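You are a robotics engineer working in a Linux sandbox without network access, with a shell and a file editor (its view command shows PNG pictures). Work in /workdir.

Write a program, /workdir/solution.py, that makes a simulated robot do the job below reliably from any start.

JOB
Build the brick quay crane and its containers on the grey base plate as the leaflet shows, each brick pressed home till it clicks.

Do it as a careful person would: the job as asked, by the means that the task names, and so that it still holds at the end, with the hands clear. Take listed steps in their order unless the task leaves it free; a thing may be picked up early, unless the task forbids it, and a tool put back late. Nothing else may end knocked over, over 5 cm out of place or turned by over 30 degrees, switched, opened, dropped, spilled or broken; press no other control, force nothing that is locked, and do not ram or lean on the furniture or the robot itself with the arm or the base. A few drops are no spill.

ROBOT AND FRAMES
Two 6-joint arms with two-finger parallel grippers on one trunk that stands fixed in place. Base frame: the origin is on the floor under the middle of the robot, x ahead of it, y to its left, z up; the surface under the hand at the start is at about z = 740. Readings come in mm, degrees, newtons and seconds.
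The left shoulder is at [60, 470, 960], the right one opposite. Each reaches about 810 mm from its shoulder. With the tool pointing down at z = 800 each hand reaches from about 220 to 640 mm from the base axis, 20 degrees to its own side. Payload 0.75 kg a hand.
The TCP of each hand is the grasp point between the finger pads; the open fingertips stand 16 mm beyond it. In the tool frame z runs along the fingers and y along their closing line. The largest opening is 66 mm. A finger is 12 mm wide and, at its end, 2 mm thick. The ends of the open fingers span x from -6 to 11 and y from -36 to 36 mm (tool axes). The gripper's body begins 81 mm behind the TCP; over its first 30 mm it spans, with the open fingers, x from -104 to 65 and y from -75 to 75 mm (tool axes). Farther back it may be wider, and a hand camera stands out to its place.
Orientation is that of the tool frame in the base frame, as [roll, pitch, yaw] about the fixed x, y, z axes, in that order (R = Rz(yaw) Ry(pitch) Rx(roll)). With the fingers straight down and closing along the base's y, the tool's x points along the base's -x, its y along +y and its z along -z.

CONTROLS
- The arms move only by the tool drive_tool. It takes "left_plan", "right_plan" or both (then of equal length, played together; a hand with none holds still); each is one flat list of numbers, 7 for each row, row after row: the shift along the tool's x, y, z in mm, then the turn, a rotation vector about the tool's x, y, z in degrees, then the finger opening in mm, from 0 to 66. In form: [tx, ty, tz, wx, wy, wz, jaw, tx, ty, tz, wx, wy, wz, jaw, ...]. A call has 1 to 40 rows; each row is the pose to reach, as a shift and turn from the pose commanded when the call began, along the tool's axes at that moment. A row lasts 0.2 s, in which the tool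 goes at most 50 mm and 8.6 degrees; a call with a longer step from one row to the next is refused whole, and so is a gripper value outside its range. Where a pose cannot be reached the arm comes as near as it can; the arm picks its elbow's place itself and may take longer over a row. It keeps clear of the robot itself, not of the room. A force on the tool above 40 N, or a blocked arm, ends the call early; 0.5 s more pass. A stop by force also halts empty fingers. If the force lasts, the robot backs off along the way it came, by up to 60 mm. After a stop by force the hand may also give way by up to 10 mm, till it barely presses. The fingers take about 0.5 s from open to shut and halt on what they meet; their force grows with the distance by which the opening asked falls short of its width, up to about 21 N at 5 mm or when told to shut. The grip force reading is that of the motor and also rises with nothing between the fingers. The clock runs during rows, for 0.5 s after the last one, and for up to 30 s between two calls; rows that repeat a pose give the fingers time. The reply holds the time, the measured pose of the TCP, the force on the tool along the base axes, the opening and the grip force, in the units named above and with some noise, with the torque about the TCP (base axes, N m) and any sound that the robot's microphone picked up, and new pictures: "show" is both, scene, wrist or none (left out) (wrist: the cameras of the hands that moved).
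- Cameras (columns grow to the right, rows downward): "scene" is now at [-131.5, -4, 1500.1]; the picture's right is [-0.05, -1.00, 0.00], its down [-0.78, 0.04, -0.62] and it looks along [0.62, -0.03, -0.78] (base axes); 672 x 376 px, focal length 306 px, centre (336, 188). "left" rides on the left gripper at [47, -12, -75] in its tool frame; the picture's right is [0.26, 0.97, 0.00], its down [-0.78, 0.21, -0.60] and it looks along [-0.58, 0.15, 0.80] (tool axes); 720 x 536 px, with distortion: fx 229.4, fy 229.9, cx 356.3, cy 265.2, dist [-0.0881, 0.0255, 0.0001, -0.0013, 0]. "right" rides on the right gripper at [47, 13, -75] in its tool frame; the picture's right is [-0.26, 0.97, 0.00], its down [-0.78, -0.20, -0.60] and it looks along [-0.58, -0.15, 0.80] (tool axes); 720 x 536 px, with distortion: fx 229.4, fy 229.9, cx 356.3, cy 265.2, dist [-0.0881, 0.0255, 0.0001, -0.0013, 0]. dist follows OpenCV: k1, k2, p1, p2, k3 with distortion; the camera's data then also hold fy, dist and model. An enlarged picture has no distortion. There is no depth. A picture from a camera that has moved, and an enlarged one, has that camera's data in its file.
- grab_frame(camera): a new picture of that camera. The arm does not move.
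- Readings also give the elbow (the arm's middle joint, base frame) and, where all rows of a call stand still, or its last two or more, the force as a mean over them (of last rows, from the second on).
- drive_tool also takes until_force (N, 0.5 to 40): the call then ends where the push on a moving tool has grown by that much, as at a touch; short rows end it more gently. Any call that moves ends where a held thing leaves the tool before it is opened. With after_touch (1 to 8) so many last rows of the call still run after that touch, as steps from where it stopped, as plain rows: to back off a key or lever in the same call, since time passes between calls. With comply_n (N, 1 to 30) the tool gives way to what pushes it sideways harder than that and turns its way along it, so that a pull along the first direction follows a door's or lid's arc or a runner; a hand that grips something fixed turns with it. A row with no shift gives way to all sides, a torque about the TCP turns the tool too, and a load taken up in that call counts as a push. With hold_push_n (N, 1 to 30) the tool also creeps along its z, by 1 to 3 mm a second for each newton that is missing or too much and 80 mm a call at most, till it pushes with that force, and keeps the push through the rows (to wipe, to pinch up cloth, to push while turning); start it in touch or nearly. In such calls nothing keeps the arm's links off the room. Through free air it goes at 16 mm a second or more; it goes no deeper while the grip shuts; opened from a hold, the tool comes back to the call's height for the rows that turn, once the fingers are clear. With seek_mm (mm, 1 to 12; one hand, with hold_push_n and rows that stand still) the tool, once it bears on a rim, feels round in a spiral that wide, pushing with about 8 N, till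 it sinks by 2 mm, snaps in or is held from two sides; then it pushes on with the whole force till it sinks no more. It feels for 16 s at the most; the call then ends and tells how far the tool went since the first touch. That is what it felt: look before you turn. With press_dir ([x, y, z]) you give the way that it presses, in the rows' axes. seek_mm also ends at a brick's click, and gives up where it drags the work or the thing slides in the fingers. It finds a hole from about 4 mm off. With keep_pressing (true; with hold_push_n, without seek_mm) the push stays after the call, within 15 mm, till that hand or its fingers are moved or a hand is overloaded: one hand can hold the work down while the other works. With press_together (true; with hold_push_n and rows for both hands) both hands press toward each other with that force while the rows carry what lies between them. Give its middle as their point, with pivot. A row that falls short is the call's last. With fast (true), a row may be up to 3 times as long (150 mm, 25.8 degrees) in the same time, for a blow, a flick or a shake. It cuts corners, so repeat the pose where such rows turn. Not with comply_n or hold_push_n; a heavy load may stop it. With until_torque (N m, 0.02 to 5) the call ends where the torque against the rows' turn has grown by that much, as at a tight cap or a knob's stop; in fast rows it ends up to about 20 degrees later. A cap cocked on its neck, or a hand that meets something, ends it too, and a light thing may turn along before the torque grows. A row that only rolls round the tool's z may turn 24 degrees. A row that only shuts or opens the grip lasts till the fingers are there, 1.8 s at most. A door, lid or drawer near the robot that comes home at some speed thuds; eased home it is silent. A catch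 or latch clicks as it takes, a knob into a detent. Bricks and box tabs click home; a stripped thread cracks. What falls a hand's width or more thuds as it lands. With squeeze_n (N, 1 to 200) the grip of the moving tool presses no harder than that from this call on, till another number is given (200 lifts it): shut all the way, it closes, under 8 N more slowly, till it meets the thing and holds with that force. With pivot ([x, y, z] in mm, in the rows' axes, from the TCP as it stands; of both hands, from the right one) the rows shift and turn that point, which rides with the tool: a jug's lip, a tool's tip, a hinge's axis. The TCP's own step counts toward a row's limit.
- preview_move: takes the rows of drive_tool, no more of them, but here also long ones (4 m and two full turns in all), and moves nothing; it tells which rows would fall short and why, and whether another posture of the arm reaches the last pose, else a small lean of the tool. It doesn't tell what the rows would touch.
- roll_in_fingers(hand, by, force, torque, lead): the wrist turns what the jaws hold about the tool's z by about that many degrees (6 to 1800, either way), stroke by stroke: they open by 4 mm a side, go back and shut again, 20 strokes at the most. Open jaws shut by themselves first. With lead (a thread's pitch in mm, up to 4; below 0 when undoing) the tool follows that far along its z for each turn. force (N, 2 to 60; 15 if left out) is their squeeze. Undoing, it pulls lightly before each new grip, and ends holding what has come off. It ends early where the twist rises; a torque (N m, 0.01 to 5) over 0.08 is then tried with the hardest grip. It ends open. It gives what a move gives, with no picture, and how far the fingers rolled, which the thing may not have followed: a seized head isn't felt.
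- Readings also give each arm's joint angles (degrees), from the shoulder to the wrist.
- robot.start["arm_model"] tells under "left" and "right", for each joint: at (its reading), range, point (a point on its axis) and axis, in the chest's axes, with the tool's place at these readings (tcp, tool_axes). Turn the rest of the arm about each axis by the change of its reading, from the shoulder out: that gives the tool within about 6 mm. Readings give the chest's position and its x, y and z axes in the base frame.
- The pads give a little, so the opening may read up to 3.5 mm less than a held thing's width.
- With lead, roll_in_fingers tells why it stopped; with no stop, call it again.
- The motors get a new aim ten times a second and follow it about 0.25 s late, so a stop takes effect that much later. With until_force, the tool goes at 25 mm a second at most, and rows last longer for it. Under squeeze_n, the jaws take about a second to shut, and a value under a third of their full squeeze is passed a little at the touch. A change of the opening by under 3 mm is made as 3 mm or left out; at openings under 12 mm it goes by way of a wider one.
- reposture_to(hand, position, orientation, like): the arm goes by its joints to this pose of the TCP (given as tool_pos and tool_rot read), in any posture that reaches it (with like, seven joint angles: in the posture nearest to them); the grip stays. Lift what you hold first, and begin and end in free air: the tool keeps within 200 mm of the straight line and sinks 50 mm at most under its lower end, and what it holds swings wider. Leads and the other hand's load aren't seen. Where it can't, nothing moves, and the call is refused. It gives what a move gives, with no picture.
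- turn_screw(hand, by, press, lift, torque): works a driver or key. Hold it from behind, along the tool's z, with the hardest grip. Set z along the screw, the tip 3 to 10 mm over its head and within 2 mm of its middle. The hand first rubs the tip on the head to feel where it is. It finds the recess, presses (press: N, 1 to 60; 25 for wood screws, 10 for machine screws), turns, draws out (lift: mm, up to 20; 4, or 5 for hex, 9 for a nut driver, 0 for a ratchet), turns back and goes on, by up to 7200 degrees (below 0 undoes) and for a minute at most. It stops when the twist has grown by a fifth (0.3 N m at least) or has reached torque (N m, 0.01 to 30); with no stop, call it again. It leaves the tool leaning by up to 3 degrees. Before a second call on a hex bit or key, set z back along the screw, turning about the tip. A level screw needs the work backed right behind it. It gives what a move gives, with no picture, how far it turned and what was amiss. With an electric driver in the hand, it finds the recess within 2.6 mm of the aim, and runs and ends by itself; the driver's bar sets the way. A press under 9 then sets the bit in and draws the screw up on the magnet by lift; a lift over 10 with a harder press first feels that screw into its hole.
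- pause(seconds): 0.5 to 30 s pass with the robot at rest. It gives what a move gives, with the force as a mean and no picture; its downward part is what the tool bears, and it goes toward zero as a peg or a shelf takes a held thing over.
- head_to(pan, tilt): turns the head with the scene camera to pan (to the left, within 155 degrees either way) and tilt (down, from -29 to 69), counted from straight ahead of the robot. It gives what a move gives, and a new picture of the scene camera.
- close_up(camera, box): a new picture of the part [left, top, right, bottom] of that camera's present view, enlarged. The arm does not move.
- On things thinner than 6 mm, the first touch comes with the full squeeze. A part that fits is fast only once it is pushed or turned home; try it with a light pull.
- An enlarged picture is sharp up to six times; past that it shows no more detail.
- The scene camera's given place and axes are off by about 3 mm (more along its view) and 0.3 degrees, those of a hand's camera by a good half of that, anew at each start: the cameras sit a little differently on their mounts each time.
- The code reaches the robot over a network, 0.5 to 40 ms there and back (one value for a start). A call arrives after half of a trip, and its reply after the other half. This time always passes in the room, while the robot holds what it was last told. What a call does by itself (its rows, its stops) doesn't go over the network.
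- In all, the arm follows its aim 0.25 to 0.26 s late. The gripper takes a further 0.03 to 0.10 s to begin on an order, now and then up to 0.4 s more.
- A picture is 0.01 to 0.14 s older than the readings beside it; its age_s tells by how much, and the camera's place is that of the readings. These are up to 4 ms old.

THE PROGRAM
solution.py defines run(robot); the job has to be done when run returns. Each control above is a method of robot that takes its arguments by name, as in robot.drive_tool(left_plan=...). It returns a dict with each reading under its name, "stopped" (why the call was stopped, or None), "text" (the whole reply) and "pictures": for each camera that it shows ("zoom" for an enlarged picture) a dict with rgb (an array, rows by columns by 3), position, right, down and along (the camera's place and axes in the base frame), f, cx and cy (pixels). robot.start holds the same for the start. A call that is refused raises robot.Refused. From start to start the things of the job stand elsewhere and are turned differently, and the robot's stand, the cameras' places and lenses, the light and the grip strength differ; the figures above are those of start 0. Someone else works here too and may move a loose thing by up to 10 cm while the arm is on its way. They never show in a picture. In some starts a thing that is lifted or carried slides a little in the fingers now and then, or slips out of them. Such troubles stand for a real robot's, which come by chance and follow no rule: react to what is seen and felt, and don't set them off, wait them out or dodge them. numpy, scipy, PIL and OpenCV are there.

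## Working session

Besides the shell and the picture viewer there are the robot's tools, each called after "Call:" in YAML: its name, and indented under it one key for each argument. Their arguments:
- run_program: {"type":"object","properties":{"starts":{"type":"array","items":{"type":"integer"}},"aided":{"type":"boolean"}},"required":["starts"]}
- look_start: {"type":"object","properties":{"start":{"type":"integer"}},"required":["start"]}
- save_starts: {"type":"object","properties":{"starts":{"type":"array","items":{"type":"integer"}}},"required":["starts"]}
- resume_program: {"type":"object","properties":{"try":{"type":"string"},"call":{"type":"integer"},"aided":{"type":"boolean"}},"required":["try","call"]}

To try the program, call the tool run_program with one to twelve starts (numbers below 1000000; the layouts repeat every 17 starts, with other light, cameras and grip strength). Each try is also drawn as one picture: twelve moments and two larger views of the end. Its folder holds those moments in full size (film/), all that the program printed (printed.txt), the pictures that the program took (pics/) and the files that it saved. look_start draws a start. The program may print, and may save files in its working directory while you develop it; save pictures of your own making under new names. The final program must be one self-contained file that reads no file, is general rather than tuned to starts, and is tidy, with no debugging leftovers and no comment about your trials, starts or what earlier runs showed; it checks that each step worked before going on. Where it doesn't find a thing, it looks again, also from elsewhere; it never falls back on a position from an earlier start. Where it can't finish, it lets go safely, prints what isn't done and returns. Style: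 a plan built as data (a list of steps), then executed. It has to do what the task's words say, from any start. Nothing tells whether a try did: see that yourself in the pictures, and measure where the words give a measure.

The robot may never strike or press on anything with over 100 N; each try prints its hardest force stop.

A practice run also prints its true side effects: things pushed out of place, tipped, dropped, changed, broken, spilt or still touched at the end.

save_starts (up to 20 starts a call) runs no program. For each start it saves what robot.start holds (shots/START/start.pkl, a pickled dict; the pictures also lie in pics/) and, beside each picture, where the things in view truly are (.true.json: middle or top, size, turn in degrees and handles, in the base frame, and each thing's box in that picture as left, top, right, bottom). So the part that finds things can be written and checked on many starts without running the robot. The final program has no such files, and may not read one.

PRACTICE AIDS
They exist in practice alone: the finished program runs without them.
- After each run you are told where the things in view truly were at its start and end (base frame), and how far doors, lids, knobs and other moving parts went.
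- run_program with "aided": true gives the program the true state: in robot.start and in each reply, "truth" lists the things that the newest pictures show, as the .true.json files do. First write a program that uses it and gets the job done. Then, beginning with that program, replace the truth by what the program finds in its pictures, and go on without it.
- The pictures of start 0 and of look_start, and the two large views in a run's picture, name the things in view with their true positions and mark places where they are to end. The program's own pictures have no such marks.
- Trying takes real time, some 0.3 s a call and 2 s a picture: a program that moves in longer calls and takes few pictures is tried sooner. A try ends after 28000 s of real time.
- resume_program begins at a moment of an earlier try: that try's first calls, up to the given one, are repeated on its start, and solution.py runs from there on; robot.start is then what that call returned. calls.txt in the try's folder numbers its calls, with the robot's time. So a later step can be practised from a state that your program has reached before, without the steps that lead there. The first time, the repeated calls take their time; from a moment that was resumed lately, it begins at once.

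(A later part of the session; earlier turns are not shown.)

```bash
cd /workdir && ls && ls src dev && wc -l src/*.py && free -m
```

```text
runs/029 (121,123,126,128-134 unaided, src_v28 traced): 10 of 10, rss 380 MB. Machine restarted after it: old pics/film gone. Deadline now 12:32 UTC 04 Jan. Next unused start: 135
__pycache__
dev
pics
runs
shots
solution.py
src
src_v21
src_v22
src_v23
src_v24
src_v25
src_v26
src_v27
src_v28
start0
dev:
a3.py
a3b.py
cal.py
dlog.py
drops.py
e1.py
e10.py
e11.py
e2.py
e20.py
e21.py
e3.py
e4.py
e5.py
e6.py
e7.py
e8.py
e9.py
ed.py
ends.py
ev.py
fing.py
ground0.pkl
ground1.pkl
ground10.pkl
ground11.pkl
ground12.pkl
ground13.pkl
ground14.pkl
ground15.pkl
ground16.pkl
ground2.pkl
ground3.pkl
ground4.pkl
ground5.pkl
ground6.pkl
ground7.pkl
ground8.pkl
ground9.pkl
jl.py
kin0.py
lag.py
lint.py
load.py
memlog.sh
mk.sh
mont.py
nar.py
pr.py
rp.py
sc.py
see.py
sl.py
t1.py
t10.py
t11.py
t12.py
t13.py
t14.py
t15.py
t16.py
t17.py
t18.py
t19.py
t2.py
t20.py
t21.py
t22.py
t23.py
t24.py
t25.py
t26.py
t27.py
t28.py
t28b.py
t29.py
t3.py
t30.py
t4.py
t5.py
t6.py
t7.py
t8.py
t9.py
third.py
tr.sh
trace.py
xcommon.py
xlib.py

src:
00_head.py
10_geometry.py
20_fit.py
30_survey.py
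40_arm.py
50_hand.py
60_planner.py
70_builder.py
    74 src/00_head.py
   286 src/10_geometry.py
   206 src/20_fit.py
   313 src/30_survey.py
   268 src/40_arm.py
   199 src/50_hand.py
   260 src/60_planner.py
   451 src/70_builder.py
  2057 total
               total        used        free      shared  buff/cache   available
Mem:            3984         342        3612          13         249        3642
Swap:              0           0           0
```

```bash
cd /workdir && cat src/00_head.py src/10_geometry.py
```

```text
"""Builds the brick quay crane of the leaflet on the grey base plate.

The head camera finds the base plate and the loose parts.  Either hand builds; a part that it cannot take well is
first moved to a better place on the table.  The hand's camera measures the held part against the studs below it,
by fitting edge models to enlarged pictures, so the arm's own errors drop out.  A part counts as built when it has
clicked.  After any trouble all is looked at anew; a part that has fallen or toppled is searched for and stood up.
Units are mm, degrees and newtons; a pose is a 4 x 4 matrix.
"""
from collections import Counter, namedtuple
from contextlib import suppress
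from functools import cached_property, lru_cache
from itertools import combinations, product

import cv2
import numpy as np
from scipy.optimize import linear_sum_assignment
from scipy.spatial import ConvexHull, QhullError
from scipy.spatial.transform import Rotation

# -------------------------------------------------------------------------------- the plan

PITCH, BRICK, PLATE = 16.0, 19.2, 6.4
PLAY = 0.25                                     # a body is this much smaller than its cells, on each side
STUD_HEIGHT, STUD_RADIUS, BORE_RADIUS = 4.0, 4.62, 2.85
WALL, TUBE_RADII = 2.95, (6.5, 4.62)            # of a part's hollow underside
SLOPE_LIP = 6.9

Kind = namedtuple("Kind", "colour form length width height")
KINDS = {
    "base plate": Kind("grey", "box", 12, 6, PLATE),
    "red 2x4": Kind("red", "box", 4, 2, BRICK),
    "blue 2x4": Kind("blue", "box", 4, 2, BRICK),
    "green 2x4": Kind("green", "box", 4, 2, BRICK),
    "white 2x3": Kind("white", "box", 3, 2, BRICK),
    "black 2x2": Kind("black", "box", 2, 2, BRICK),
    "yellow 2x2": Kind("yellow", "box", 2, 2, BRICK),
    "blue 2x2": Kind("blue", "box", 2, 2, BRICK),
    "red 2x2": Kind("red", "box", 2, 2, BRICK),
    "clear 2x2": Kind("clear", "box", 2, 2, BRICK),
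    "yellow beam": Kind("yellow", "box", 10, 2, PLATE),
    "white roof": Kind("white", "box", 2, 2, PLATE),
    "blue slope": Kind("blue", "slope", 2, 2, BRICK),
    "black drum": Kind("black", "round", 2, 2, BRICK),
    "black bollard": Kind("black", "round", 1, 1, BRICK),
    "orange lamp": Kind("orange", "round", 1, 1, BRICK),
}

# Columns count from the left and rows from the front of the leaflet's view from above; both name a part's
# first stud.  The level is the height of its foot over the base plate's face.
Step = namedtuple("Step", "panel kind column row level")
BEAM_TOP = 3 * BRICK + PLATE
PLAN = [
    Step(2, "red 2x4", 1, 0, 0),
    Step(2, "blue 2x4", 7, 0, 0),
    Step(2, "black bollard", 11, 4, 0),
    Step(3, "black 2x2", 1, 4, 0),
    Step(3, "black 2x2", 7, 4, 0),
    Step(4, "green 2x4", 2, 0, BRICK),
    Step(4, "white 2x3", 7, 0, BRICK),
    Step(5, "yellow 2x2", 1, 4, BRICK),
    Step(5, "yellow 2x2", 7, 4, BRICK),
    Step(6, "yellow 2x2", 1, 4, 2 * BRICK),
    Step(6, "yellow 2x2", 7, 4, 2 * BRICK),
    Step(7, "yellow beam", 1, 4, 3 * BRICK),
    Step(8, "blue 2x2", 1, 4, BEAM_TOP),
    Step(8, "red 2x2", 4, 4, BEAM_TOP),
    Step(8, "clear 2x2", 7, 4, BEAM_TOP),
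    Step(9, "white roof", 7, 4, BEAM_TOP + BRICK),
    Step(9, "blue slope", 1, 4, BEAM_TOP + BRICK),
    Step(10, "black drum", 4, 4, BEAM_TOP + BRICK),
    Step(10, "orange lamp", 7, 4, BEAM_TOP + BRICK + PLATE),
]


# -------------------------------------------------------------------------------- poses

def pose(position=(0, 0, 0), rotation=np.eye(3)):
    matrix = np.eye(4)
    matrix[:3, :3], matrix[:3, 3] = rotation, position
    return matrix


def turn(x=0.0, y=0.0, z=0.0):
    """The rotation matrix of a rotation vector."""
    return Rotation.from_rotvec([x, y, z], degrees=True).as_matrix()


def rotvec(matrix):
    return Rotation.from_matrix(matrix[:3, :3]).as_rotvec(degrees=True)


def inverse(matrix):
    rotation = matrix[:3, :3].T
    return pose(-rotation @ matrix[:3, 3], rotation)


def apply(matrix, points):
    return np.asarray(points, float) @ matrix[:3, :3].T + matrix[:3, 3]


def raised(matrix, height):
    return pose([0, 0, height]) @ matrix


def offset_of(matrix):
    """A pose as six numbers: its shift and its rotation vector."""
    return np.r_[matrix[:3, 3], rotvec(matrix)]


def offset(x=0.0, y=0.0, z=0.0, rx=0.0, ry=0.0, rz=0.0):
    return pose([x, y, z], turn(rx, ry, rz))


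def yaw_of(matrix):
    return np.degrees(np.arctan2(matrix[1, 0], matrix[0, 0]))


def norm(vectors):
    return np.linalg.norm(vectors, axis=-1)


def either_way(limit, step):
    """Whole steps from about -limit to about limit."""
    count = int(limit / step + 0.5)
    return np.arange(-count, count + 1) * step


def ring(count):
    """Level unit vectors, evenly round."""
    angles = np.arange(count) * 2 * np.pi / count
    return np.c_[np.cos(angles), np.sin(angles), np.zeros(count)]


# -------------------------------------------------------------------------------- shapes

UP = np.array([0.0, 0.0, 1.0])


class Shape:
    """A rigid body made of convex blocks and upright cylinders, with points along its edges.

    A row of `edges` holds a point, the edge's direction there and, on a stud's rim, the normal of the wall.
    """

    def __init__(self):
        self.blocks, self.cylinders, self.barrels, self.hulls = [], [], [], []
        self.edges = np.zeros((0, 9))

    @property
    def length(self):
        return np.ptp(self.hulls[0][:, 0])

    @property
    def middle(self):
        return self.hulls[0].mean(0)

    def add_edge(self, points, directions, walls=(0, 0, 0)):
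        columns = np.broadcast_arrays(points, directions, walls)
        self.edges = np.vstack([self.edges, np.hstack(columns)])

    def add_line(self, first, last):
        length = norm(last - first)
        self.add_edge(np.linspace(first, last, int(length / 1.6) + 2)[1:-1], (last - first) / length)

    def add_circle(self, centre, radius):
        out = ring(int(radius * 5))
        self.add_edge(centre + radius * out, np.cross(UP, out))
        return centre + radius * out

    def add_block(self, corners):
        corners = np.array(corners, float)
        faces = np.unique(ConvexHull(corners).equations.round(6), axis=0)
        self.blocks.append(faces)
        self.hulls.append(corners)
        on_face = np.abs(corners @ faces[:, :3].T + faces[:, 3]) < 1e-3
        for i, j in combinations(range(len(corners)), 2):
            if (on_face[i] & on_face[j]).sum() == 2:
                self.add_line(corners[i], corners[j])

    def add_barrel(self, foot, radius, height):
        self.cylinders.append([*foot, radius, height])
        self.barrels.append((foot, radius, height))
        self.hulls.append(np.vstack([self.add_circle(foot + level * UP, radius) for level in (0, height)]))

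    def add_stud(self, foot):
        self.cylinders.append([*foot, STUD_RADIUS, STUD_HEIGHT])
        for radius, count, side in ((STUD_RADIUS, 16, 1), (BORE_RADIUS, 12, -1)):
            out = ring(count)
            self.add_edge(foot + radius * out + STUD_HEIGHT * UP, np.cross(UP, out), side * out)

    def add_part(self, name, foot):
        kind = KINDS[name]
        x, y = half_size(name) - PLAY
        if kind.form == "round":
            self.add_barrel(foot, x, kind.height)
        else:
            section = [(-x, 0), (x, 0), (x, kind.height)]
            section += [(0, kind.height), (-x, SLOPE_LIP)] if kind.form == "slope" else [(-x, kind.height)]
            self.add_block([foot + (along, across, up) for along, up in section for across in (-y, y)])
        for column, row in product(range(kind.form == "slope", kind.length), range(kind.width)):
            self.add_stud(foot + np.r_[(np.array([column, row]) + 0.5) * PITCH - half_size(name), kind.height])

    def add_underside(self, name):
        kind, (x, y) = KINDS[name], half_size(name) - PLAY - WALL
        if kind.form == "round":
            self.add_circle(np.zeros(3), x)
            return
        corners = np.array([(x, y, 0), (-x, y, 0), (-x, -y, 0), (x, -y, 0)])
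        for k in range(4):
            self.add_line(corners[k - 1], corners[k])
        for *node, radius in product(range(1, kind.length), range(1, kind.width), TUBE_RADII):
            self.add_circle(np.r_[np.array(node) * PITCH - half_size(name), 0], radius)

    def edges_from(self, eye):
        """The edges, together with the outlines that round bodies show to this eye."""
        rows = [self.edges]
        for foot, radius, height in self.barrels:
            towards = (eye - foot) * (1, 1, 0)
            angle = np.degrees(np.arccos(min(1.0, radius / norm(towards))))
            for side, level in product((-1, 1), np.arange(1, height - 0.5, 1.2)):
                point = foot + turn(z=side * angle) @ towards * radius / norm(towards) + level * UP
                rows.append([np.r_[point, UP, 0, 0, 0]])
        return np.vstack(rows)

    def hides(self, eye, points, margin=-0.02):
        """Which of the points the body, grown by the margin, hides from the eye."""
        rays = points - eye
        hidden = np.zeros(len(points), bool)
        for faces in self.blocks:
            rate = rays @ faces[:, :3].T + 1e-12
            crossing = (margin - faces[:, :3] @ eye - faces[:, 3]) / rate
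            enters, leaves = np.where(rate < 0, crossing, 0).max(1), np.where(rate > 0, crossing, 1).min(1)
            hidden |= enters < leaves
        if self.cylinders:
            x, y, z, radius, height = np.array(self.cylinders, np.float32).T
            centres, flat = np.array([x - eye[0], y - eye[1]], np.float32), rays[:, :2].astype(np.float32)
            square = (flat ** 2).sum(1, keepdims=True) + 1e-6
            nearest = flat @ centres / square
            spread = nearest ** 2 - ((centres ** 2).sum(0) - (radius + margin) ** 2) / square
            ray, hit = np.nonzero(spread > 0)
            nearest, spread = nearest[ray, hit], np.sqrt(spread[ray, hit])
            levels = (np.array([z[hit] - margin, z[hit] + height[hit] + margin]) - eye[2]) / (rays[ray, 2] + 1e-9)
            enters, leaves = np.maximum(nearest - spread, levels.min(0)), np.minimum(nearest + spread, levels.max(0))
            hidden[ray[enters < np.minimum(leaves, 1)]] = True
        return hidden


def half_size(name):
    return np.array([KINDS[name].length, KINDS[name].width]) * PITCH / 2


def is_flat(name):
    return KINDS[name].height == PLATE


def is_narrow(name):
    """Whether a part is too small for a picture to tell its distance and its turn."""
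    return KINDS[name].width == 1


def symmetry(name):
    """The least turn about the upright that leaves a part looking the same; any will do for a round single stud."""
    kind = KINDS[name]
    return 360 if kind.form == "slope" else 180 if kind.length > kind.width else 90 if kind.length > 1 else 15


def seat_of(step):
    """Where the middle of a step's foot belongs, in the frame of the base plate's foot."""
    corner = np.array([step.column, step.row]) * PITCH - half_size("base plate")
    return np.r_[corner + half_size(step.kind), PLATE + step.level]


def cells_of(step):
    kind = KINDS[step.kind]
    return set(product(range(step.column, step.column + kind.length), range(step.row, step.row + kind.width)))


def studs_under(step):
    """The studs that hold a step's part, in the frame of its foot."""
    below = [cells_of(other) for other in PLAN if abs(other.level + KINDS[other.kind].height - step.level) < 0.1]
    cells = np.array(sorted(cells_of(step) & set().union(*below) if below else cells_of(step)))
    return np.c_[(cells - (step.column, step.row) + 0.5) * PITCH - half_size(step.kind), np.zeros(len(cells))]


@lru_cache(maxsize=None)
def shape_of(name, built=()):
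    """A part with its foot at the origin; the base plate comes with the steps that are built on it."""
    shape = Shape()
    shape.add_part(name, np.zeros(3))
    for step in built:
        shape.add_part(step.kind, seat_of(step))
    if name != "base plate":
        shape.add_underside(name)
    return shape


def resting(name, attitude):
    """The part turned like this, with its middle over the origin and its lowest point level with the origin."""
    shape = shape_of(name)
    centred = attitude @ pose(-shape.middle)
    return raised(centred, -apply(centred, shape.edges[:, :3])[:, 2].min())


@lru_cache(maxsize=None)
def lying_poses(name):
    """The ways in which a part can lie on a level face; the first is upright."""
    form, period = KINDS[name].form, symmetry(name)
    sides = [offset(ry=90) @ offset(rz=spin) for spin in range(0, period, 30 if form == "round" else 90)]
    sides = [] if is_flat(name) else sides + [offset(ry=-142)] * (form == "slope")
    faces = [(pose(), period), (offset(rx=180), period)] + [(side, 360) for side in sides]
    step = min(240 / shape_of(name).length, 15)
    return np.array([resting(name, offset(rz=yaw) @ face) for face, span in faces for yaw in np.arange(0, span, step)])


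# Cuts through a finger, in the tool frame: z, least x, greatest x, thickness.
FINGER_CUTS = ((16, -1.9, 8.25, 1.5), (-14, -12.7, 13.5, 17.3), (-31, -18.8, 16.5, 27), (-52, -26, 30, 27),
               (-70, -22, 25, 25))
PAD_X, TIP_Z = 3.1, 16.0
RECESS = 0.103                                  # how steeply a finger's inner face draws back from its tip
TIP = np.array([PAD_X, 0.0, TIP_Z])
BODY_BOXES = (
    ((-22, 18), (-76, 76), (-96, -72)),         # the fingers' rail
    ((-38, 30), (-30, 30), (-200, -92)),        # the motor and the wrist
    ((-110, -50), (-26, 26), (-133, -93)),      # the bracket
    ((38, 68), (-28, 28), (-92, -67)),          # the camera
)


@lru_cache(maxsize=None)
def finger_shape(gap, cuts=FINGER_CUTS):
    """The two fingers in the tool frame."""
    shape = Shape()
    for side, pair in product((-1, 1), zip(cuts, cuts[1:])):
        shape.add_block([(x, side * (gap / 2 + y), z) for z, *xs, thick in pair for x in xs
                         for y in (RECESS * (TIP_Z - z), thick)])
    shape.edges = shape.edges[shape.edges[:, 2] > cuts[-1][0] + 1]
    return shape


@lru_cache(maxsize=None)
def body_points(margin):
    """Points on the gripper's body, grown by the margin, so close together that no brick fits between them."""
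    points = []
    for box in np.array(BODY_BOXES) + (-margin, margin):
        grid = np.array([*product(*(np.linspace(low, high, (high - low) // 22 + 2) for low, high in box))])
        points.append(grid[(grid[..., None] == box).any((1, 2))])
    return np.vstack(points)


@lru_cache(maxsize=None)
def hand_points(gap, margin):
    """Points on the fingers, grown sideways by the margin, and on the gripper's body."""
    points = []
    for z in (16, 11, 5, -2, -14, -31, -52):
        low, high, thick = (np.interp(z, *np.array(FINGER_CUTS)[::-1, [0, k]].T) for k in (1, 2, 3))
        points += [(x, side * (gap / 2 + y), z) for x in (low - margin, PAD_X, high + margin)
                   for side in (-1, 1) for y in (0, thick + margin)]
    return np.vstack([points, body_points(margin + 2)])
```

```bash
cd /workdir && cat src/20_fit.py
```

```text
# -------------------------------------------------------------------------------- edge fitting

TONES = np.array([[0.3, 0.59, 0.11], [0.4, -0.335, -0.065], [-0.135, -0.265, 0.4]])     # brightness and two tints


def least_score(name):
    """What a fit scores at the least if the thing is there.  Black and clear parts show fewer of their edges."""
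    return 0.33 if KINDS[name].colour in ("black", "clear") else 0.41


class Picture:
    """An undistorted picture and the pose that its camera was read at."""

    def __init__(self, data):
        self.f, self.centre = data["f"], np.array([data["cx"], data["cy"]])
        axes = Rotation.from_matrix(np.transpose([data["right"], data["down"], data["along"]]))
        self.pose = pose(data["position"], axes.as_matrix())
        self.rgb = np.ascontiguousarray(data["rgb"], np.uint8)
        if data.get("dist") is not None:
            lens = np.array([[self.f, 0, data["cx"]], [0, data["fy"], data["cy"]], [0, 0, 1]])
            plain = np.array([[self.f, 0, data["cx"]], [0, self.f, data["cy"]], [0, 0, 1]])
            self.rgb = cv2.undistort(self.rgb, lens, np.array(data["dist"], float), None, plain)
        self.size = np.array(self.rgb.shape[1::-1])
        self.tone = cv2.transform(cv2.GaussianBlur(self.rgb.astype(np.float32), (0, 0), 0.7), TONES)
        self.level = cv2.GaussianBlur(self.tone[..., 0], (0, 0), 4) + 25

    def project(self, points):
        """Pixels of points that are given in the camera's frame."""
        return points[..., :2] / np.maximum(points[..., 2:], 1.0) * self.f + self.centre

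    def rays(self, pixels):
        return np.insert((pixels - self.centre) / self.f, 2, 1, axis=-1)

    def shows(self, pixels, border=3):
        return ((pixels >= border) & (pixels <= self.size - 1 - border)).all(-1)

    @cached_property
    def edge_maps(self):
        """For eight directions, at half size: how surely an edge runs across that direction near each pixel."""
        across, down = (cv2.Sobel(self.tone, -1, *order) / (8 * self.level[..., None]) for order in ((1, 0), (0, 1)))
        xx, xy, yy = (across ** 2).sum(2), (across * down).sum(2), (down ** 2).sum(2)
        maps = []
        for x, y, _ in np.float32(ring(16)[:8]):
            power = np.maximum((x * x - y * y) * (xx - yy) + 4 * x * y * xy, 0)
            sure = cv2.dilate((power / (xx + yy + 0.025 ** 2)) ** 2, np.ones((3, 3)))
            maps.append(cv2.GaussianBlur(sure, (0, 0), 1.0)[::2, ::2].copy())
        return np.array(maps)


def sample(image, pixels):
    """The image's values at a two-dimensional array of pixels."""
    return cv2.remap(image, pixels.astype(np.float32), None, cv2.INTER_LINEAR, borderMode=cv2.BORDER_REPLICATE)


def visible_edges(picture, shape, seen_at, screens=()):
    """The edge points that the picture shows.  All poses, those of the (shape, pose) screens too, are the camera's."""
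    eye = inverse(seen_at)[:3, 3]
    edges = shape.edges_from(eye)
    points = apply(seen_at, edges[:, :3])
    keep = picture.shows(picture.project(points), 5) & (points[:, 2] > 10)
    for screen, at in screens:
        keep[keep] = ~screen.hides(inverse(at)[:3, 3], apply(inverse(at), points[keep]), margin=1.0)
    keep[keep] = ~shape.hides(eye, edges[keep, :3])
    if eye[2] < 0.4 * norm(eye):                # seen from the side, points crowd on each other and count only once
        cells = np.round(points[keep, :2] / points[keep, 2:] * seen_at[2, 3] / 1.5) @ (1, 1j)
        return edges[keep][np.sort(np.unique(cells, return_index=True)[1])]
    return edges[keep]


def edge_profiles(picture, edges, seen_at, reach):
    """Each edge point's pixel and normal, and the picture's contrast along that normal, in half pixels."""
    points = apply(seen_at, edges[:, :3])
    pixels = picture.project(points)
    along = picture.project(points + 0.1 * edges[:, 3:6] @ seen_at[:3, :3].T) - pixels
    along /= norm(along)[:, None] + 1e-9
    normals = along[:, ::-1] * (-1, 1)
    offsets = np.arange(-reach - 1, reach + 1.25, 0.5)
    line = pixels[:, None] + offsets[:, None] * normals[:, None]
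    tones = sum(sample(picture.tone, line + aside * along[:, None]) for aside in (-1.2, 0, 1.2)) / 3
    change = (tones[:, 2:] - tones[:, :-2]) / sample(picture.level, pixels[:, None])[..., None]
    contrast = norm(change)
    # A stud's wall is darker than its top, so there the contrast has a sign.
    walls = edges[:, 6:] @ seen_at[:3, :3].T
    faces_us = (walls * points).sum(1) < 0
    sign = np.sign(((picture.project(points + 0.1 * walls) - pixels) * normals).sum(1))
    contrast[faces_us] = np.maximum(-sign[:, None] * change[..., 0], 0)[faces_us]
    return pixels, normals, offsets[1:-1], contrast


def edge_peaks(offsets, contrast):
    """Where each profile has its peaks, and how much each counts (0 where there is none)."""
    before, here, after = contrast[:, :-2], contrast[:, 1:-1], contrast[:, 2:]
    places = offsets[1:-1] + 0.25 * np.clip((after - before) / np.maximum(2 * here - before - after, 1e-6), -1, 1)
    return places, np.where((here >= before) & (here > after), here ** 2 / (here ** 2 + 0.025 ** 2), 0)


class Fit(namedtuple("Fit", "pose score count doubt", defaults=[None])):
    @property
    def worth(self):
        """For choosing among fits that show more or less of a thing."""
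        return (self.score - 0.3) * self.count


def fit_shape(picture, shape, guess, screens=(), widths=(4, 2.5, 1.5, 1), slack=(20, 20, 20, 10, 10, 10)):
    """Moves the shape, from a guess in the camera's frame, until its edges lie on those of the picture.

    The widths are those of the search, in pixels, round by round.  The slack tells how far the guess may be off,
    along and about the shape's own axes.  The score is the share of the visible edge that was found.
    """
    seen_at, moved, score, edges = guess, np.zeros(6), 0.0, ()
    stiffness = 1 / np.square(slack)
    for width in widths:
        edges = visible_edges(picture, shape, seen_at, screens)
        if len(edges) < 20:
            return Fit(seen_at, 0.0, len(edges))
        pixels, normals, offsets, contrast = edge_profiles(picture, edges, seen_at, np.ceil(2.2 * width))
        places, worth = edge_peaks(offsets, contrast)
        rows = np.arange(len(edges))
        for spread in width * np.array([1, 1, 0.85, 0.7, 0.6]):
            points = apply(seen_at, edges[:, :3])
            misses = places - ((picture.project(points) - pixels) * normals).sum(1)[:, None]
            weights = worth * np.exp(-0.5 * (misses / spread) ** 2)
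            best = weights.argmax(1)
            miss, weight = misses[rows, best], weights[rows, best]
            pull = np.c_[normals, -(normals * points[:, :2]).sum(1) / points[:, 2]] * picture.f / points[:, 2:]
            pull = pull @ seen_at[:3, :3]
            slopes = np.c_[pull, np.radians(np.cross(edges[:, :3], pull))]
            weighted = slopes.T * weight / (2 * spread) ** 2
            doubt = np.linalg.inv(weighted @ slopes + np.diag(stiffness))
            step = doubt @ (weighted @ miss - stiffness * moved)
            seen_at, moved, score = seen_at @ pose(step[:3], turn(*step[3:])), moved + step, weight.mean()
    return Fit(seen_at, score, len(edges), doubt)


def counted_off(picture, shape, fit, screens):
    """Studs look alike, so a fit may be off by whole studs.  This moves it on by one for as long as it gains."""
    rivals = [fit_shape(picture, shape, fit.pose @ pose(PITCH * way), screens, (1.5, 1), (1, 1, 0.2, 0.1, 0.1, 0.5))
              for way in (np.zeros(3), *ring(4))]
    best = max(rivals, key=lambda rival: rival.worth)
    return counted_off(picture, shape, best, screens) if best.worth > 1.03 * max(rivals[0].worth, 0) + 8 else fit


def edge_template(picture, shape, guess, screens):
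    """A few hundred of the visible edge points, in the camera's frame, and the edge map that each belongs to."""
    edges = visible_edges(picture, shape, guess, screens)
    edges = edges[::len(edges) // 400 * 2 + 1]
    points = apply(guess, edges[:, :3])
    along = picture.project(points + 0.1 * edges[:, 3:6] @ guess[:3, :3].T) - picture.project(points)
    return points, np.round(np.arctan2(along[:, 0], -along[:, 1]) * 8 / np.pi).astype(int) % 8


def best_peaks(scores, keep):
    peaks = np.argwhere(scores == cv2.dilate(scores, np.ones((7, 7))))
    return peaks[np.argsort(-scores[tuple(peaks.T)])[:keep]]


def search_far(picture, shape, guesses, reach, keep):
    """Slides each guess over the picture by up to `reach` pixels; gives the best places as fits."""
    half = int(reach / 2) + 1
    maps = np.pad(picture.edge_maps, ((0, 0), (half, half + 1), (half, half + 1)))
    windows = np.lib.stride_tricks.sliding_window_view(maps, (2 * half + 1,) * 2, axis=(1, 2))
    found = []
    for guess in guesses:
        points, directions = edge_template(picture, shape, guess, ())
        if len(points) >= 20:
            columns, rows = np.round(picture.project(points) / 2).astype(int).T
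            scores = windows[directions, rows, columns].mean(0)
            for peak in best_peaks(scores, keep):
                shift = (peak[::-1] - half) * 2 * np.median(points[:, 2]) / picture.f
                found.append(Fit(pose([*shift, 0]) @ guess, scores[tuple(peak)], len(points)))
    return sorted(found, key=lambda fit: -fit.score)[:keep]


def search_near(picture, shape, guesses, reach, screens, keep, axes=(0, 1)):
    """Slides each guess along two of the first one's axes by up to `reach` mm, in true perspective."""
    step = max(2.5 * guesses[0][2, 3] / picture.f, reach / 25)
    steps = np.arange(-(reach // step), reach // step + 1) * step
    shifts = np.float32(np.stack(np.meshgrid(steps, steps), -1) @ guesses[0][:3, axes].T)
    maps, found = np.pad(picture.edge_maps, ((0, 0), (1, 1), (1, 1)), constant_values=0.25), []
    for guess in guesses:
        points, directions = edge_template(picture, shape, guess, screens)
        if len(points) >= 20:
            pixels = picture.project(np.float32(points) + shifts[:, :, None])
            cells = np.clip(np.int32(pixels / 2 + 1.5), 0, np.array(maps.shape[:0:-1]) - 1)
            scores = maps[directions, cells[..., 1], cells[..., 0]].mean(-1)
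            for peak in map(tuple, best_peaks(scores, keep)):
                found.append(Fit(pose(shifts[peak]) @ guess, scores[peak], len(points)))
    return sorted(found, key=lambda fit: -fit.score)[:keep]


def fit_lying(picture, name, floors, screens):
    """Fits a part that lies in any way near one of these level poses: flat on a face, unless it is clearly aslant."""
    shape, widths, fits = shape_of(name), (5, 3, 2, 1.2), []
    guesses = (floors[:, None] @ lying_poses(name)).reshape(-1, 4, 4)
    for found in search_near(picture, shape, guesses, 10 + shape.length / 5, screens, keep=30):
        upward = np.abs(floors[0, :3, 2] @ found.pose[:3, :3])
        fits.append(fit_shape(picture, shape, found.pose, screens, widths, 0.5 + 8 * np.r_[1 - upward, upward]))
    flat = max(fits, key=lambda fit: fit.worth)
    for angle in (16, 10, 5):
        tilts = [offset(*shape.middle, *angle * axis) @ pose(-shape.middle) for axis in (*np.eye(3), *-np.eye(3))]
        fits += [fit_shape(picture, shape, fit.pose @ tilt, screens, widths, (4, 4, 4, 12, 12, 12))
                 for fit in sorted(fits, key=lambda fit: -fit.worth)[:4] for tilt in tilts]
    free = max(fits, key=lambda fit: fit.worth)
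    return free if free.worth > flat.worth + 0.07 * free.count else flat
```

```bash
cd /workdir && cat src/30_survey.py
```

```text
# -------------------------------------------------------------------------------- finding the parts

TABLE = 740.0
SURVEY_FOCUS = 1300.0                           # the focal length of the head's large picture, in pixels
CELL, MAP_CORNER, MAP_SIZE = 2.0, np.array([100.0, -850.0]), (450, 850)

# Colours are told by how they differ from the table's: the logarithms of green, red / green and blue / green.
COLOURS = {
    "table": (0, 0, 0), "shade": (-0.5, 0.05, -0.02), "grey": (-0.2, 0.1, -0.06), "white": (0.2, 0.13, -0.12),
    "black": (-1.25, 0.07, -0.04), "clear": (-1.13, 0, 0.28), "blue": (-0.75, -0.27, 0.5), "green": (-0.4, -0.7, -0.6),
    "red": (-1.1, 1.2, -0.12), "orange": (-0.65, 0.85, -0.75), "yellow": (-0.25, 0.44, -1.1),
}
FAMILIES = [("grey", "white"), ("black", "clear", "blue"), ("green",), ("red", "orange", "yellow")]
PART_COLOURS = {KINDS[step.kind].colour for step in PLAN}


def stitch(wide, tiles):
    """One large picture from close-ups of a wide one, each brought to the wide one's exposure."""
    size = (wide.size * (2.92, 1.95)).astype(int)
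    rgb = np.zeros((size[1], size[0], 3), np.uint8)

    def laid_out(picture, image):
        scale = SURVEY_FOCUS / picture.f
        return cv2.warpAffine(image, np.c_[np.eye(2) * scale, size / 2 - scale * picture.centre], tuple(size))

    reference = laid_out(wide, wide.rgb)
    for tile in tiles:
        inside = laid_out(tile, np.full(tile.rgb.shape[:2], 255, np.uint8)) == 255
        values = laid_out(tile, tile.rgb)[inside]
        gain = np.median((reference[inside][::20] + 1.0) / (values[::20] + 1.0), axis=0)
        rgb[inside] = np.clip(values * gain, 0, 255)
    right, down, along, position = wide.pose[:3].T
    return Picture(dict(rgb=rgb, f=SURVEY_FOCUS, cx=size[0] / 2, cy=size[1] / 2,
                        right=right, down=down, along=along, position=position))


def disc(radius):
    return cv2.getStructuringElement(cv2.MORPH_ELLIPSE, (2 * radius + 1,) * 2)


def largest_patch(mask):
    _, patches, sizes, _ = cv2.connectedComponentsWithStats(np.uint8(mask), connectivity=4)
    return patches == 1 + sizes[1:, cv2.CC_STAT_AREA].argmax()


def depth_in(mask):
    """How many pixels deep each one lies within the mask."""
    return cv2.distanceTransform(np.uint8(mask), cv2.DIST_L2, 5)


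def colour_distance(shades, colour):
    return norm((shades - np.float32(COLOURS[colour])) * np.float32((0.5, 1, 1)))


def on_level(camera, directions, height):
    """Where rays of a camera, given in its own frame, meet a level plane."""
    directions = directions @ camera[:3, :3].T
    return camera[:3, 3] + directions * (height - camera[2, 3]) / directions[..., 2:]


def standing(matrix, height=TABLE):
    """The nearest pose that is upright at this height."""
    return offset(*matrix[:2, 3], height, rz=yaw_of(matrix))


def looks_as_large(name, area, leeway):
    length, width = 2 * half_size(name)
    return 0.5 / leeway < area / (0.8 * length * width + 0.35 * (length + width) * KINDS[name].height) < 2 * leeway


class Part(namedtuple("Part", "name pose")):
    @property
    def stands(self):
        """Whether the part is upright on the table.  Any other loose part is a stray."""
        return self.pose[2, 3] == TABLE


class Survey:
    """A camera's view of the table: where it is bare, and what lies on it.

    The table is the largest plain patch in the picture, unless a map tells where it is.
    """

    def __init__(self, picture, ground=None):
        self.picture = picture
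        smooth = cv2.GaussianBlur(picture.tone, (0, 0), 1.0)
        change = np.hypot(*(norm(cv2.Sobel(smooth, -1, *order)) for order in ((1, 0), (0, 1)))) / (8 * picture.level)
        plain = cv2.dilate(change, np.ones((5, 5))) < 0.022
        top = self.bare = largest_patch(plain)
        if ground:
            rays = picture.rays(np.mgrid[:picture.size[0], :picture.size[1]].T)
            cells = ground.cells(on_level(picture.pose, rays, TABLE))
            top = ground.table[cells]
            self.bare = cv2.morphologyEx(np.uint8(plain & (ground.room[cells] > 0)), cv2.MORPH_OPEN, disc(16)) > 0
        self.top = cv2.fillConvexPoly(np.uint8(top), cv2.convexHull(cv2.findNonZero(np.uint8(top))), 1) > 0
        self.open = self.top & ~self.bare       # what lies on the table and is not yet accounted for
        logs = np.log(cv2.GaussianBlur(np.float32(picture.rgb), (0, 0), 1.5) + 10)
        logs = cv2.transform(logs, np.array([[0, 1, 0], [1, -1, 0], [0, -1, 1.0]]))
        weights = np.float32(self.bare[::8, ::8])
        table = cv2.GaussianBlur(logs[::8, ::8] * weights[..., None], (0, 0), 12)
        table /= cv2.GaussianBlur(weights, (0, 0), 12)[..., None] + 1e-9
        self.shades = logs - cv2.resize(table, tuple(picture.size))
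        self.colours = np.uint8([np.argmin([colour_distance(row, colour) for colour in COLOURS], axis=0)
                                 for row in self.shades])
        self.colours[self.bare] = 0
        self.table = self.coloured(["table", "shade"]) & (depth_in(~self.bare) < 52)
        self.solid = cv2.morphologyEx(np.uint8((change > 0.045) | ~self.table), cv2.MORPH_CLOSE, disc(7))
        soft = cv2.dilate(change, disc(4)) < 0.06
        self.deep_shade = largest_patch(soft & self.coloured(["table", "shade", "grey", "black"]))
        self.by_table = cv2.dilate(cv2.erode(np.uint8(self.table), disc(2)), disc(11))

    def pixels_of(self, points):
        return self.picture.project(apply(inverse(self.picture.pose), points))

    def surroundings(self, corners, margin=12):
        """The pixels in and round a convex body's outline, as an index, and how far outside it each one lies."""
        pixels = self.pixels_of(corners)
        low, high = np.clip(np.int32([pixels.min(0) - margin, pixels.max(0) + margin]), 0, self.picture.size - 1)
        rows, columns = np.mgrid[low[1]:high[1] + 1, low[0]:high[0] + 1].reshape(2, -1)
        sides = ConvexHull(pixels).equations
        return (rows, columns), (np.c_[columns, rows] @ sides[:, :2].T + sides[:, 2]).max(1)

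    def set_aside(self, shape, at):
        """Leaves a thing that was found out of all further searches."""
        for hull in shape.hulls:
            pixels, outside = self.surroundings(apply(at, np.vstack([hull, hull + STUD_HEIGHT * UP])))
            self.open[pixels] &= outside > 3
            self.colours[pixels] *= outside > 3

    def coloured(self, colours):
        return np.isin(self.colours, [list(COLOURS).index(colour) for colour in colours])

    def lumps(self, radius):
        """Things of any colour, parted at necks that are narrower than a disc of this radius."""
        return cv2.morphologyEx(self.solid * self.open, cv2.MORPH_OPEN, disc(radius)) > 0

    def patches(self, masks, by_table=0.6):
        """The patches with this share of their border by the table: a ray through each, and its area in square mm."""
        found = []
        for mask in masks:
            mask = cv2.morphologyEx(cv2.medianBlur(np.uint8(mask & self.open), 7), cv2.MORPH_OPEN, disc(5))
            for border in cv2.findContours(mask, cv2.RETR_LIST, cv2.CHAIN_APPROX_NONE)[0]:
                moments = cv2.moments(border)
                if moments["m00"] > 100 and self.by_table[border[:, 0, 1], border[:, 0, 0]].mean() >= by_table:
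                    ray = self.picture.rays(np.array([moments["m10"], moments["m01"]]) / moments["m00"])
                    depth = norm(on_level(self.picture.pose, ray, TABLE) - self.picture.pose[:3, 3]) / norm(ray)
                    area = moments["m00"] * (depth / self.picture.f) ** 2
                    if all(norm(ray - other) * depth > 5 or abs(area / size - 1) > 0.4 for other, size in found):
                        found.append((ray, area))
        return found

    def fit(self, shape, finds):
        """The best fit of an upright shape on the table near what a search has found."""
        camera, fits = self.picture.pose, [Fit(pose(), 0.0, 0)]
        for found in finds:
            at = pose(on_level(camera, found.pose[:3, 3], TABLE), (camera @ found.pose)[:3, :3])
            fit = fit_shape(self.picture, shape, inverse(camera) @ at, (), (2, 1.2, 1), (20, 20, 0.3, 0.3, 0.3, 10))
            fits.append(fit._replace(pose=standing(camera @ fit.pose)))
        return max(fits, key=lambda fit: fit.score)

    def match(self, name, ray, leeway, built=()):
        kind, shape, camera = KINDS[name], shape_of(name, built), self.picture.pose
        foot = on_level(camera, ray, TABLE + kind.height / 2) - kind.height / 2 * UP
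        yaws = np.arange(0, 360 if built else symmetry(name), 18 / kind.length)
        guesses = [inverse(camera) @ offset(*foot, rz=yaw) for yaw in yaws]
        reach = (6 + 5 * kind.length) * np.sqrt(leeway)
        return self.fit(shape, search_far(self.picture, shape, guesses, reach, 2 + kind.length // 2))

    def likeness(self, name, fit):
        """A fit's score, less what speaks against it in the colours within and round its outline."""
        corners = apply(fit.pose, shape_of(name).hulls[0])
        if not self.picture.shows(self.pixels_of(corners)).all():
            return 0.0
        pixels, outside = self.surroundings(corners)
        colour = KINDS[name].colour
        shade = np.median(self.shades[pixels][outside < -1], axis=0)
        excess = colour_distance(shade, colour) - min(colour_distance(shade, other) for other in PART_COLOURS)
        around = self.colours[pixels][(outside > 5) & (outside < 10)]
        spill, clutter = np.mean(around == list(COLOURS).index(colour)), np.mean(around > 1)
        return fit.score - excess - spill / 2 - max(0.0, clutter - 0.4) - self.bare[pixels][outside < -1].mean()

    def find_plate(self, built, last):
        """The base plate with these steps built on it.  It is first looked for round where it last was."""
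        shape, fits = shape_of("base plate", built), []
        for spin in () if last is None else (6, 44):
            guesses = [inverse(self.picture.pose) @ standing(last) @ offset(x, y, rz=yaw)
                       for x, y, yaw in product((-80, 0, 80), (-80, 0, 80), either_way(spin, 2))]
            fits.append(self.fit(shape, search_near(self.picture, shape, guesses, 45, (), 4)))
            if fits[-1].score > least_score("base plate") + 0.1:
                break
        else:
            patches, leeway = self.patches([self.coloured(FAMILIES[0]), self.lumps(30)]), 2 if built else 1
            fits += [self.match("base plate", ray, leeway, built) for ray, area in patches
                     if looks_as_large("base plate", area, leeway)]
        best = max(fits, key=lambda fit: fit.worth, default=None)
        if best is None or best.score < least_score("base plate"):
            return None
        self.set_aside(shape, best.pose)
        return best.pose

    def find_parts(self, names, leeway=1):
        """Those of the named parts that are seen standing on the table; a second, wider search follows the first."""
        sites = []
        for ray, area in self.patches([*map(self.coloured, FAMILIES), self.lumps(9), self.lumps(17)]):
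            fits, site = {}, {}
            for name in set(names):
                if looks_as_large(name, area, leeway):
                    body = KINDS[name][1:]
                    fit = fits[body] = fits.get(body) or self.match(name, ray, leeway)
                    site[name] = fit._replace(score=self.likeness(name, fit))
            if site:
                sites.append(site)
        places, distinct = [], []
        for site in sorted(sites, key=lambda site: -max(fit.score for fit in site.values())):
            place = max(site.values(), key=lambda fit: fit.score).pose[:3, 3]
            if all(norm(place - other) > 20 for other in places):
                places.append(place)
                distinct.append(site)
        scores = np.array([[site[name].score if name in site else -1 for site in distinct] + [0.3] * len(names)
                           for name in names])
        chosen = linear_sum_assignment(scores, maximize=True)[1]
        found = [Part(name, distinct[k][name].pose) for name, k in zip(names, chosen) if k < len(distinct)]
        for part in found:
            self.set_aside(shape_of(part.name), part.pose)
        missing = [name for name, k in zip(names, chosen) if k >= len(distinct)]
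        return found + (self.find_parts(missing, 4) if missing and leeway == 1 else [])

    def leads(self, name, plate):
        """Rays to all that has about the part's size, and has its colour or lies beside the base plate."""
        colour = KINDS[name].colour
        patches = self.patches([self.coloured(colours) for colours in ([colour], *FAMILIES) if colour in colours], 0)
        self.set_aside(shape_of("base plate"), plate)
        patches += self.patches([self.lumps(7)], 0.3)
        return [ray for ray, area in patches if looks_as_large(name, area, 2)]

    def hidden_parts(self, names, found, known):
        """Parts that were known before and are not found now, where something else than the table shows."""
        hidden = []
        for part in known:
            distances = [norm((other.pose - part.pose)[:3, 3]) for other in found + hidden if other.name == part.name]
            pixels, outside = self.surroundings(apply(part.pose, shape_of(part.name).hulls[0]))
            covered = np.sum(self.table[pixels][outside < 0]) <= 0.6 * np.sum(outside < 0)
            if covered and len(distances) < names.count(part.name) and min(distances, default=np.inf) > 25:
                hidden.append(part)
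                self.set_aside(shape_of(part.name), part.pose)
        return hidden

    def ground(self):
        """A map of all else that stands on the table.  One view tells no heights, so things count as steep hills."""
        x, y = np.mgrid[:MAP_SIZE[0], :MAP_SIZE[1]] * CELL + MAP_CORNER[:, None, None]
        pixels = np.float32(self.pixels_of(np.dstack([x, y, np.full_like(x, TABLE)])))
        free = np.uint8(self.top & (self.table | self.deep_shade | ~self.open))
        free = cv2.morphologyEx(free, cv2.MORPH_CLOSE, disc(4))
        free = largest_patch(cv2.morphologyEx(free, cv2.MORPH_OPEN, disc(6)))
        before = ~np.maximum.accumulate(free[::-1], axis=0)[::-1] & free.any(0)       # below the table's front edge
        tall = ~np.maximum.accumulate(free, axis=0)                                   # no table shows behind it
        free, before, tall = (cv2.remap(np.uint8(mask), pixels, None, cv2.INTER_NEAREST)
                              for mask in (free, before, tall))
        inward = CELL * depth_in((free + before == 0) & (x > x[free > 0].min()))
        rims = 65 * cv2.dilate(np.float32((inward > 25) & (tall == 0)), disc(int(28 / CELL)))
        ramps = 2.1 * CELL * np.cumsum(np.maximum.accumulate(cv2.dilate(tall, disc(2)), axis=0), axis=0)
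        heights = np.max([np.minimum(2.1 * inward, 200), rims, np.minimum(ramps, 280)], axis=0)
        return Ground(np.float32(heights), free > 0)


class Ground:
    """Heights over the table, cell by cell, and the cells where the table is known to be."""

    def __init__(self, heights, table):
        self.heights, self.table = heights, table

    @staticmethod
    def cells(points):
        cells = np.clip(np.int32((points[..., :2] - MAP_CORNER) / CELL + 0.5), 0, np.array(MAP_SIZE) - 1)
        return cells[..., 0], cells[..., 1]

    def with_parts(self, parts):
        heights = self.heights.copy()
        for part in sorted(parts, key=lambda part: part.pose[2, 3]):
            corners = apply(part.pose, shape_of(part.name).hulls[0])
            outline = cv2.convexHull(np.int32(np.c_[self.cells(corners)[::-1]]))
            cv2.fillConvexPoly(heights, outline, corners[:, 2].max() + STUD_HEIGHT - TABLE)
        return Ground(heights, self.table)

    def grown(self, margin):
        heights = cv2.dilate(self.heights, disc(int(margin / CELL)))
        return Ground(heights + np.float32(margin), self.table)

    def depth(self, points):
        """How deep each set of points lies in what stands on the table."""
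        heights = self.heights[self.cells(points)]
        return norm(np.clip(TABLE + heights - points[..., 2], 0, 40) * (heights > 0))

    def has_room_for(self, part):
        corners = apply(part.pose, shape_of(part.name).hulls[0])
        return corners[:, 2].min() > TABLE - 5 and self.depth(corners.mean(0, keepdims=True)) < 2

    def floors(self, camera, ray, reach):
        """Spots on the table, or on what stands on it, where a part that is seen along this ray may rest."""
        around, spots = np.vstack([share * reach * ring(16) for share in (0, 0.4, 0.7, 1)]), []
        for level in np.unique(np.round(self.heights)):
            spot = on_level(camera, ray, TABLE + level + 12) - 12 * UP
            by_table = self.table[self.cells(spot + (reach + 25) * ring(16))].mean() > 0.45
            if by_table and (np.abs(self.heights[self.cells(spot + around)] - level) <= 0.5).any():
                spots.append(spot)
        return spots

    @cached_property
    def room(self):
        """The distance from each cell to the nearest that is not bare table."""
        return CELL * depth_in(self.table & (self.heights == 0))
```

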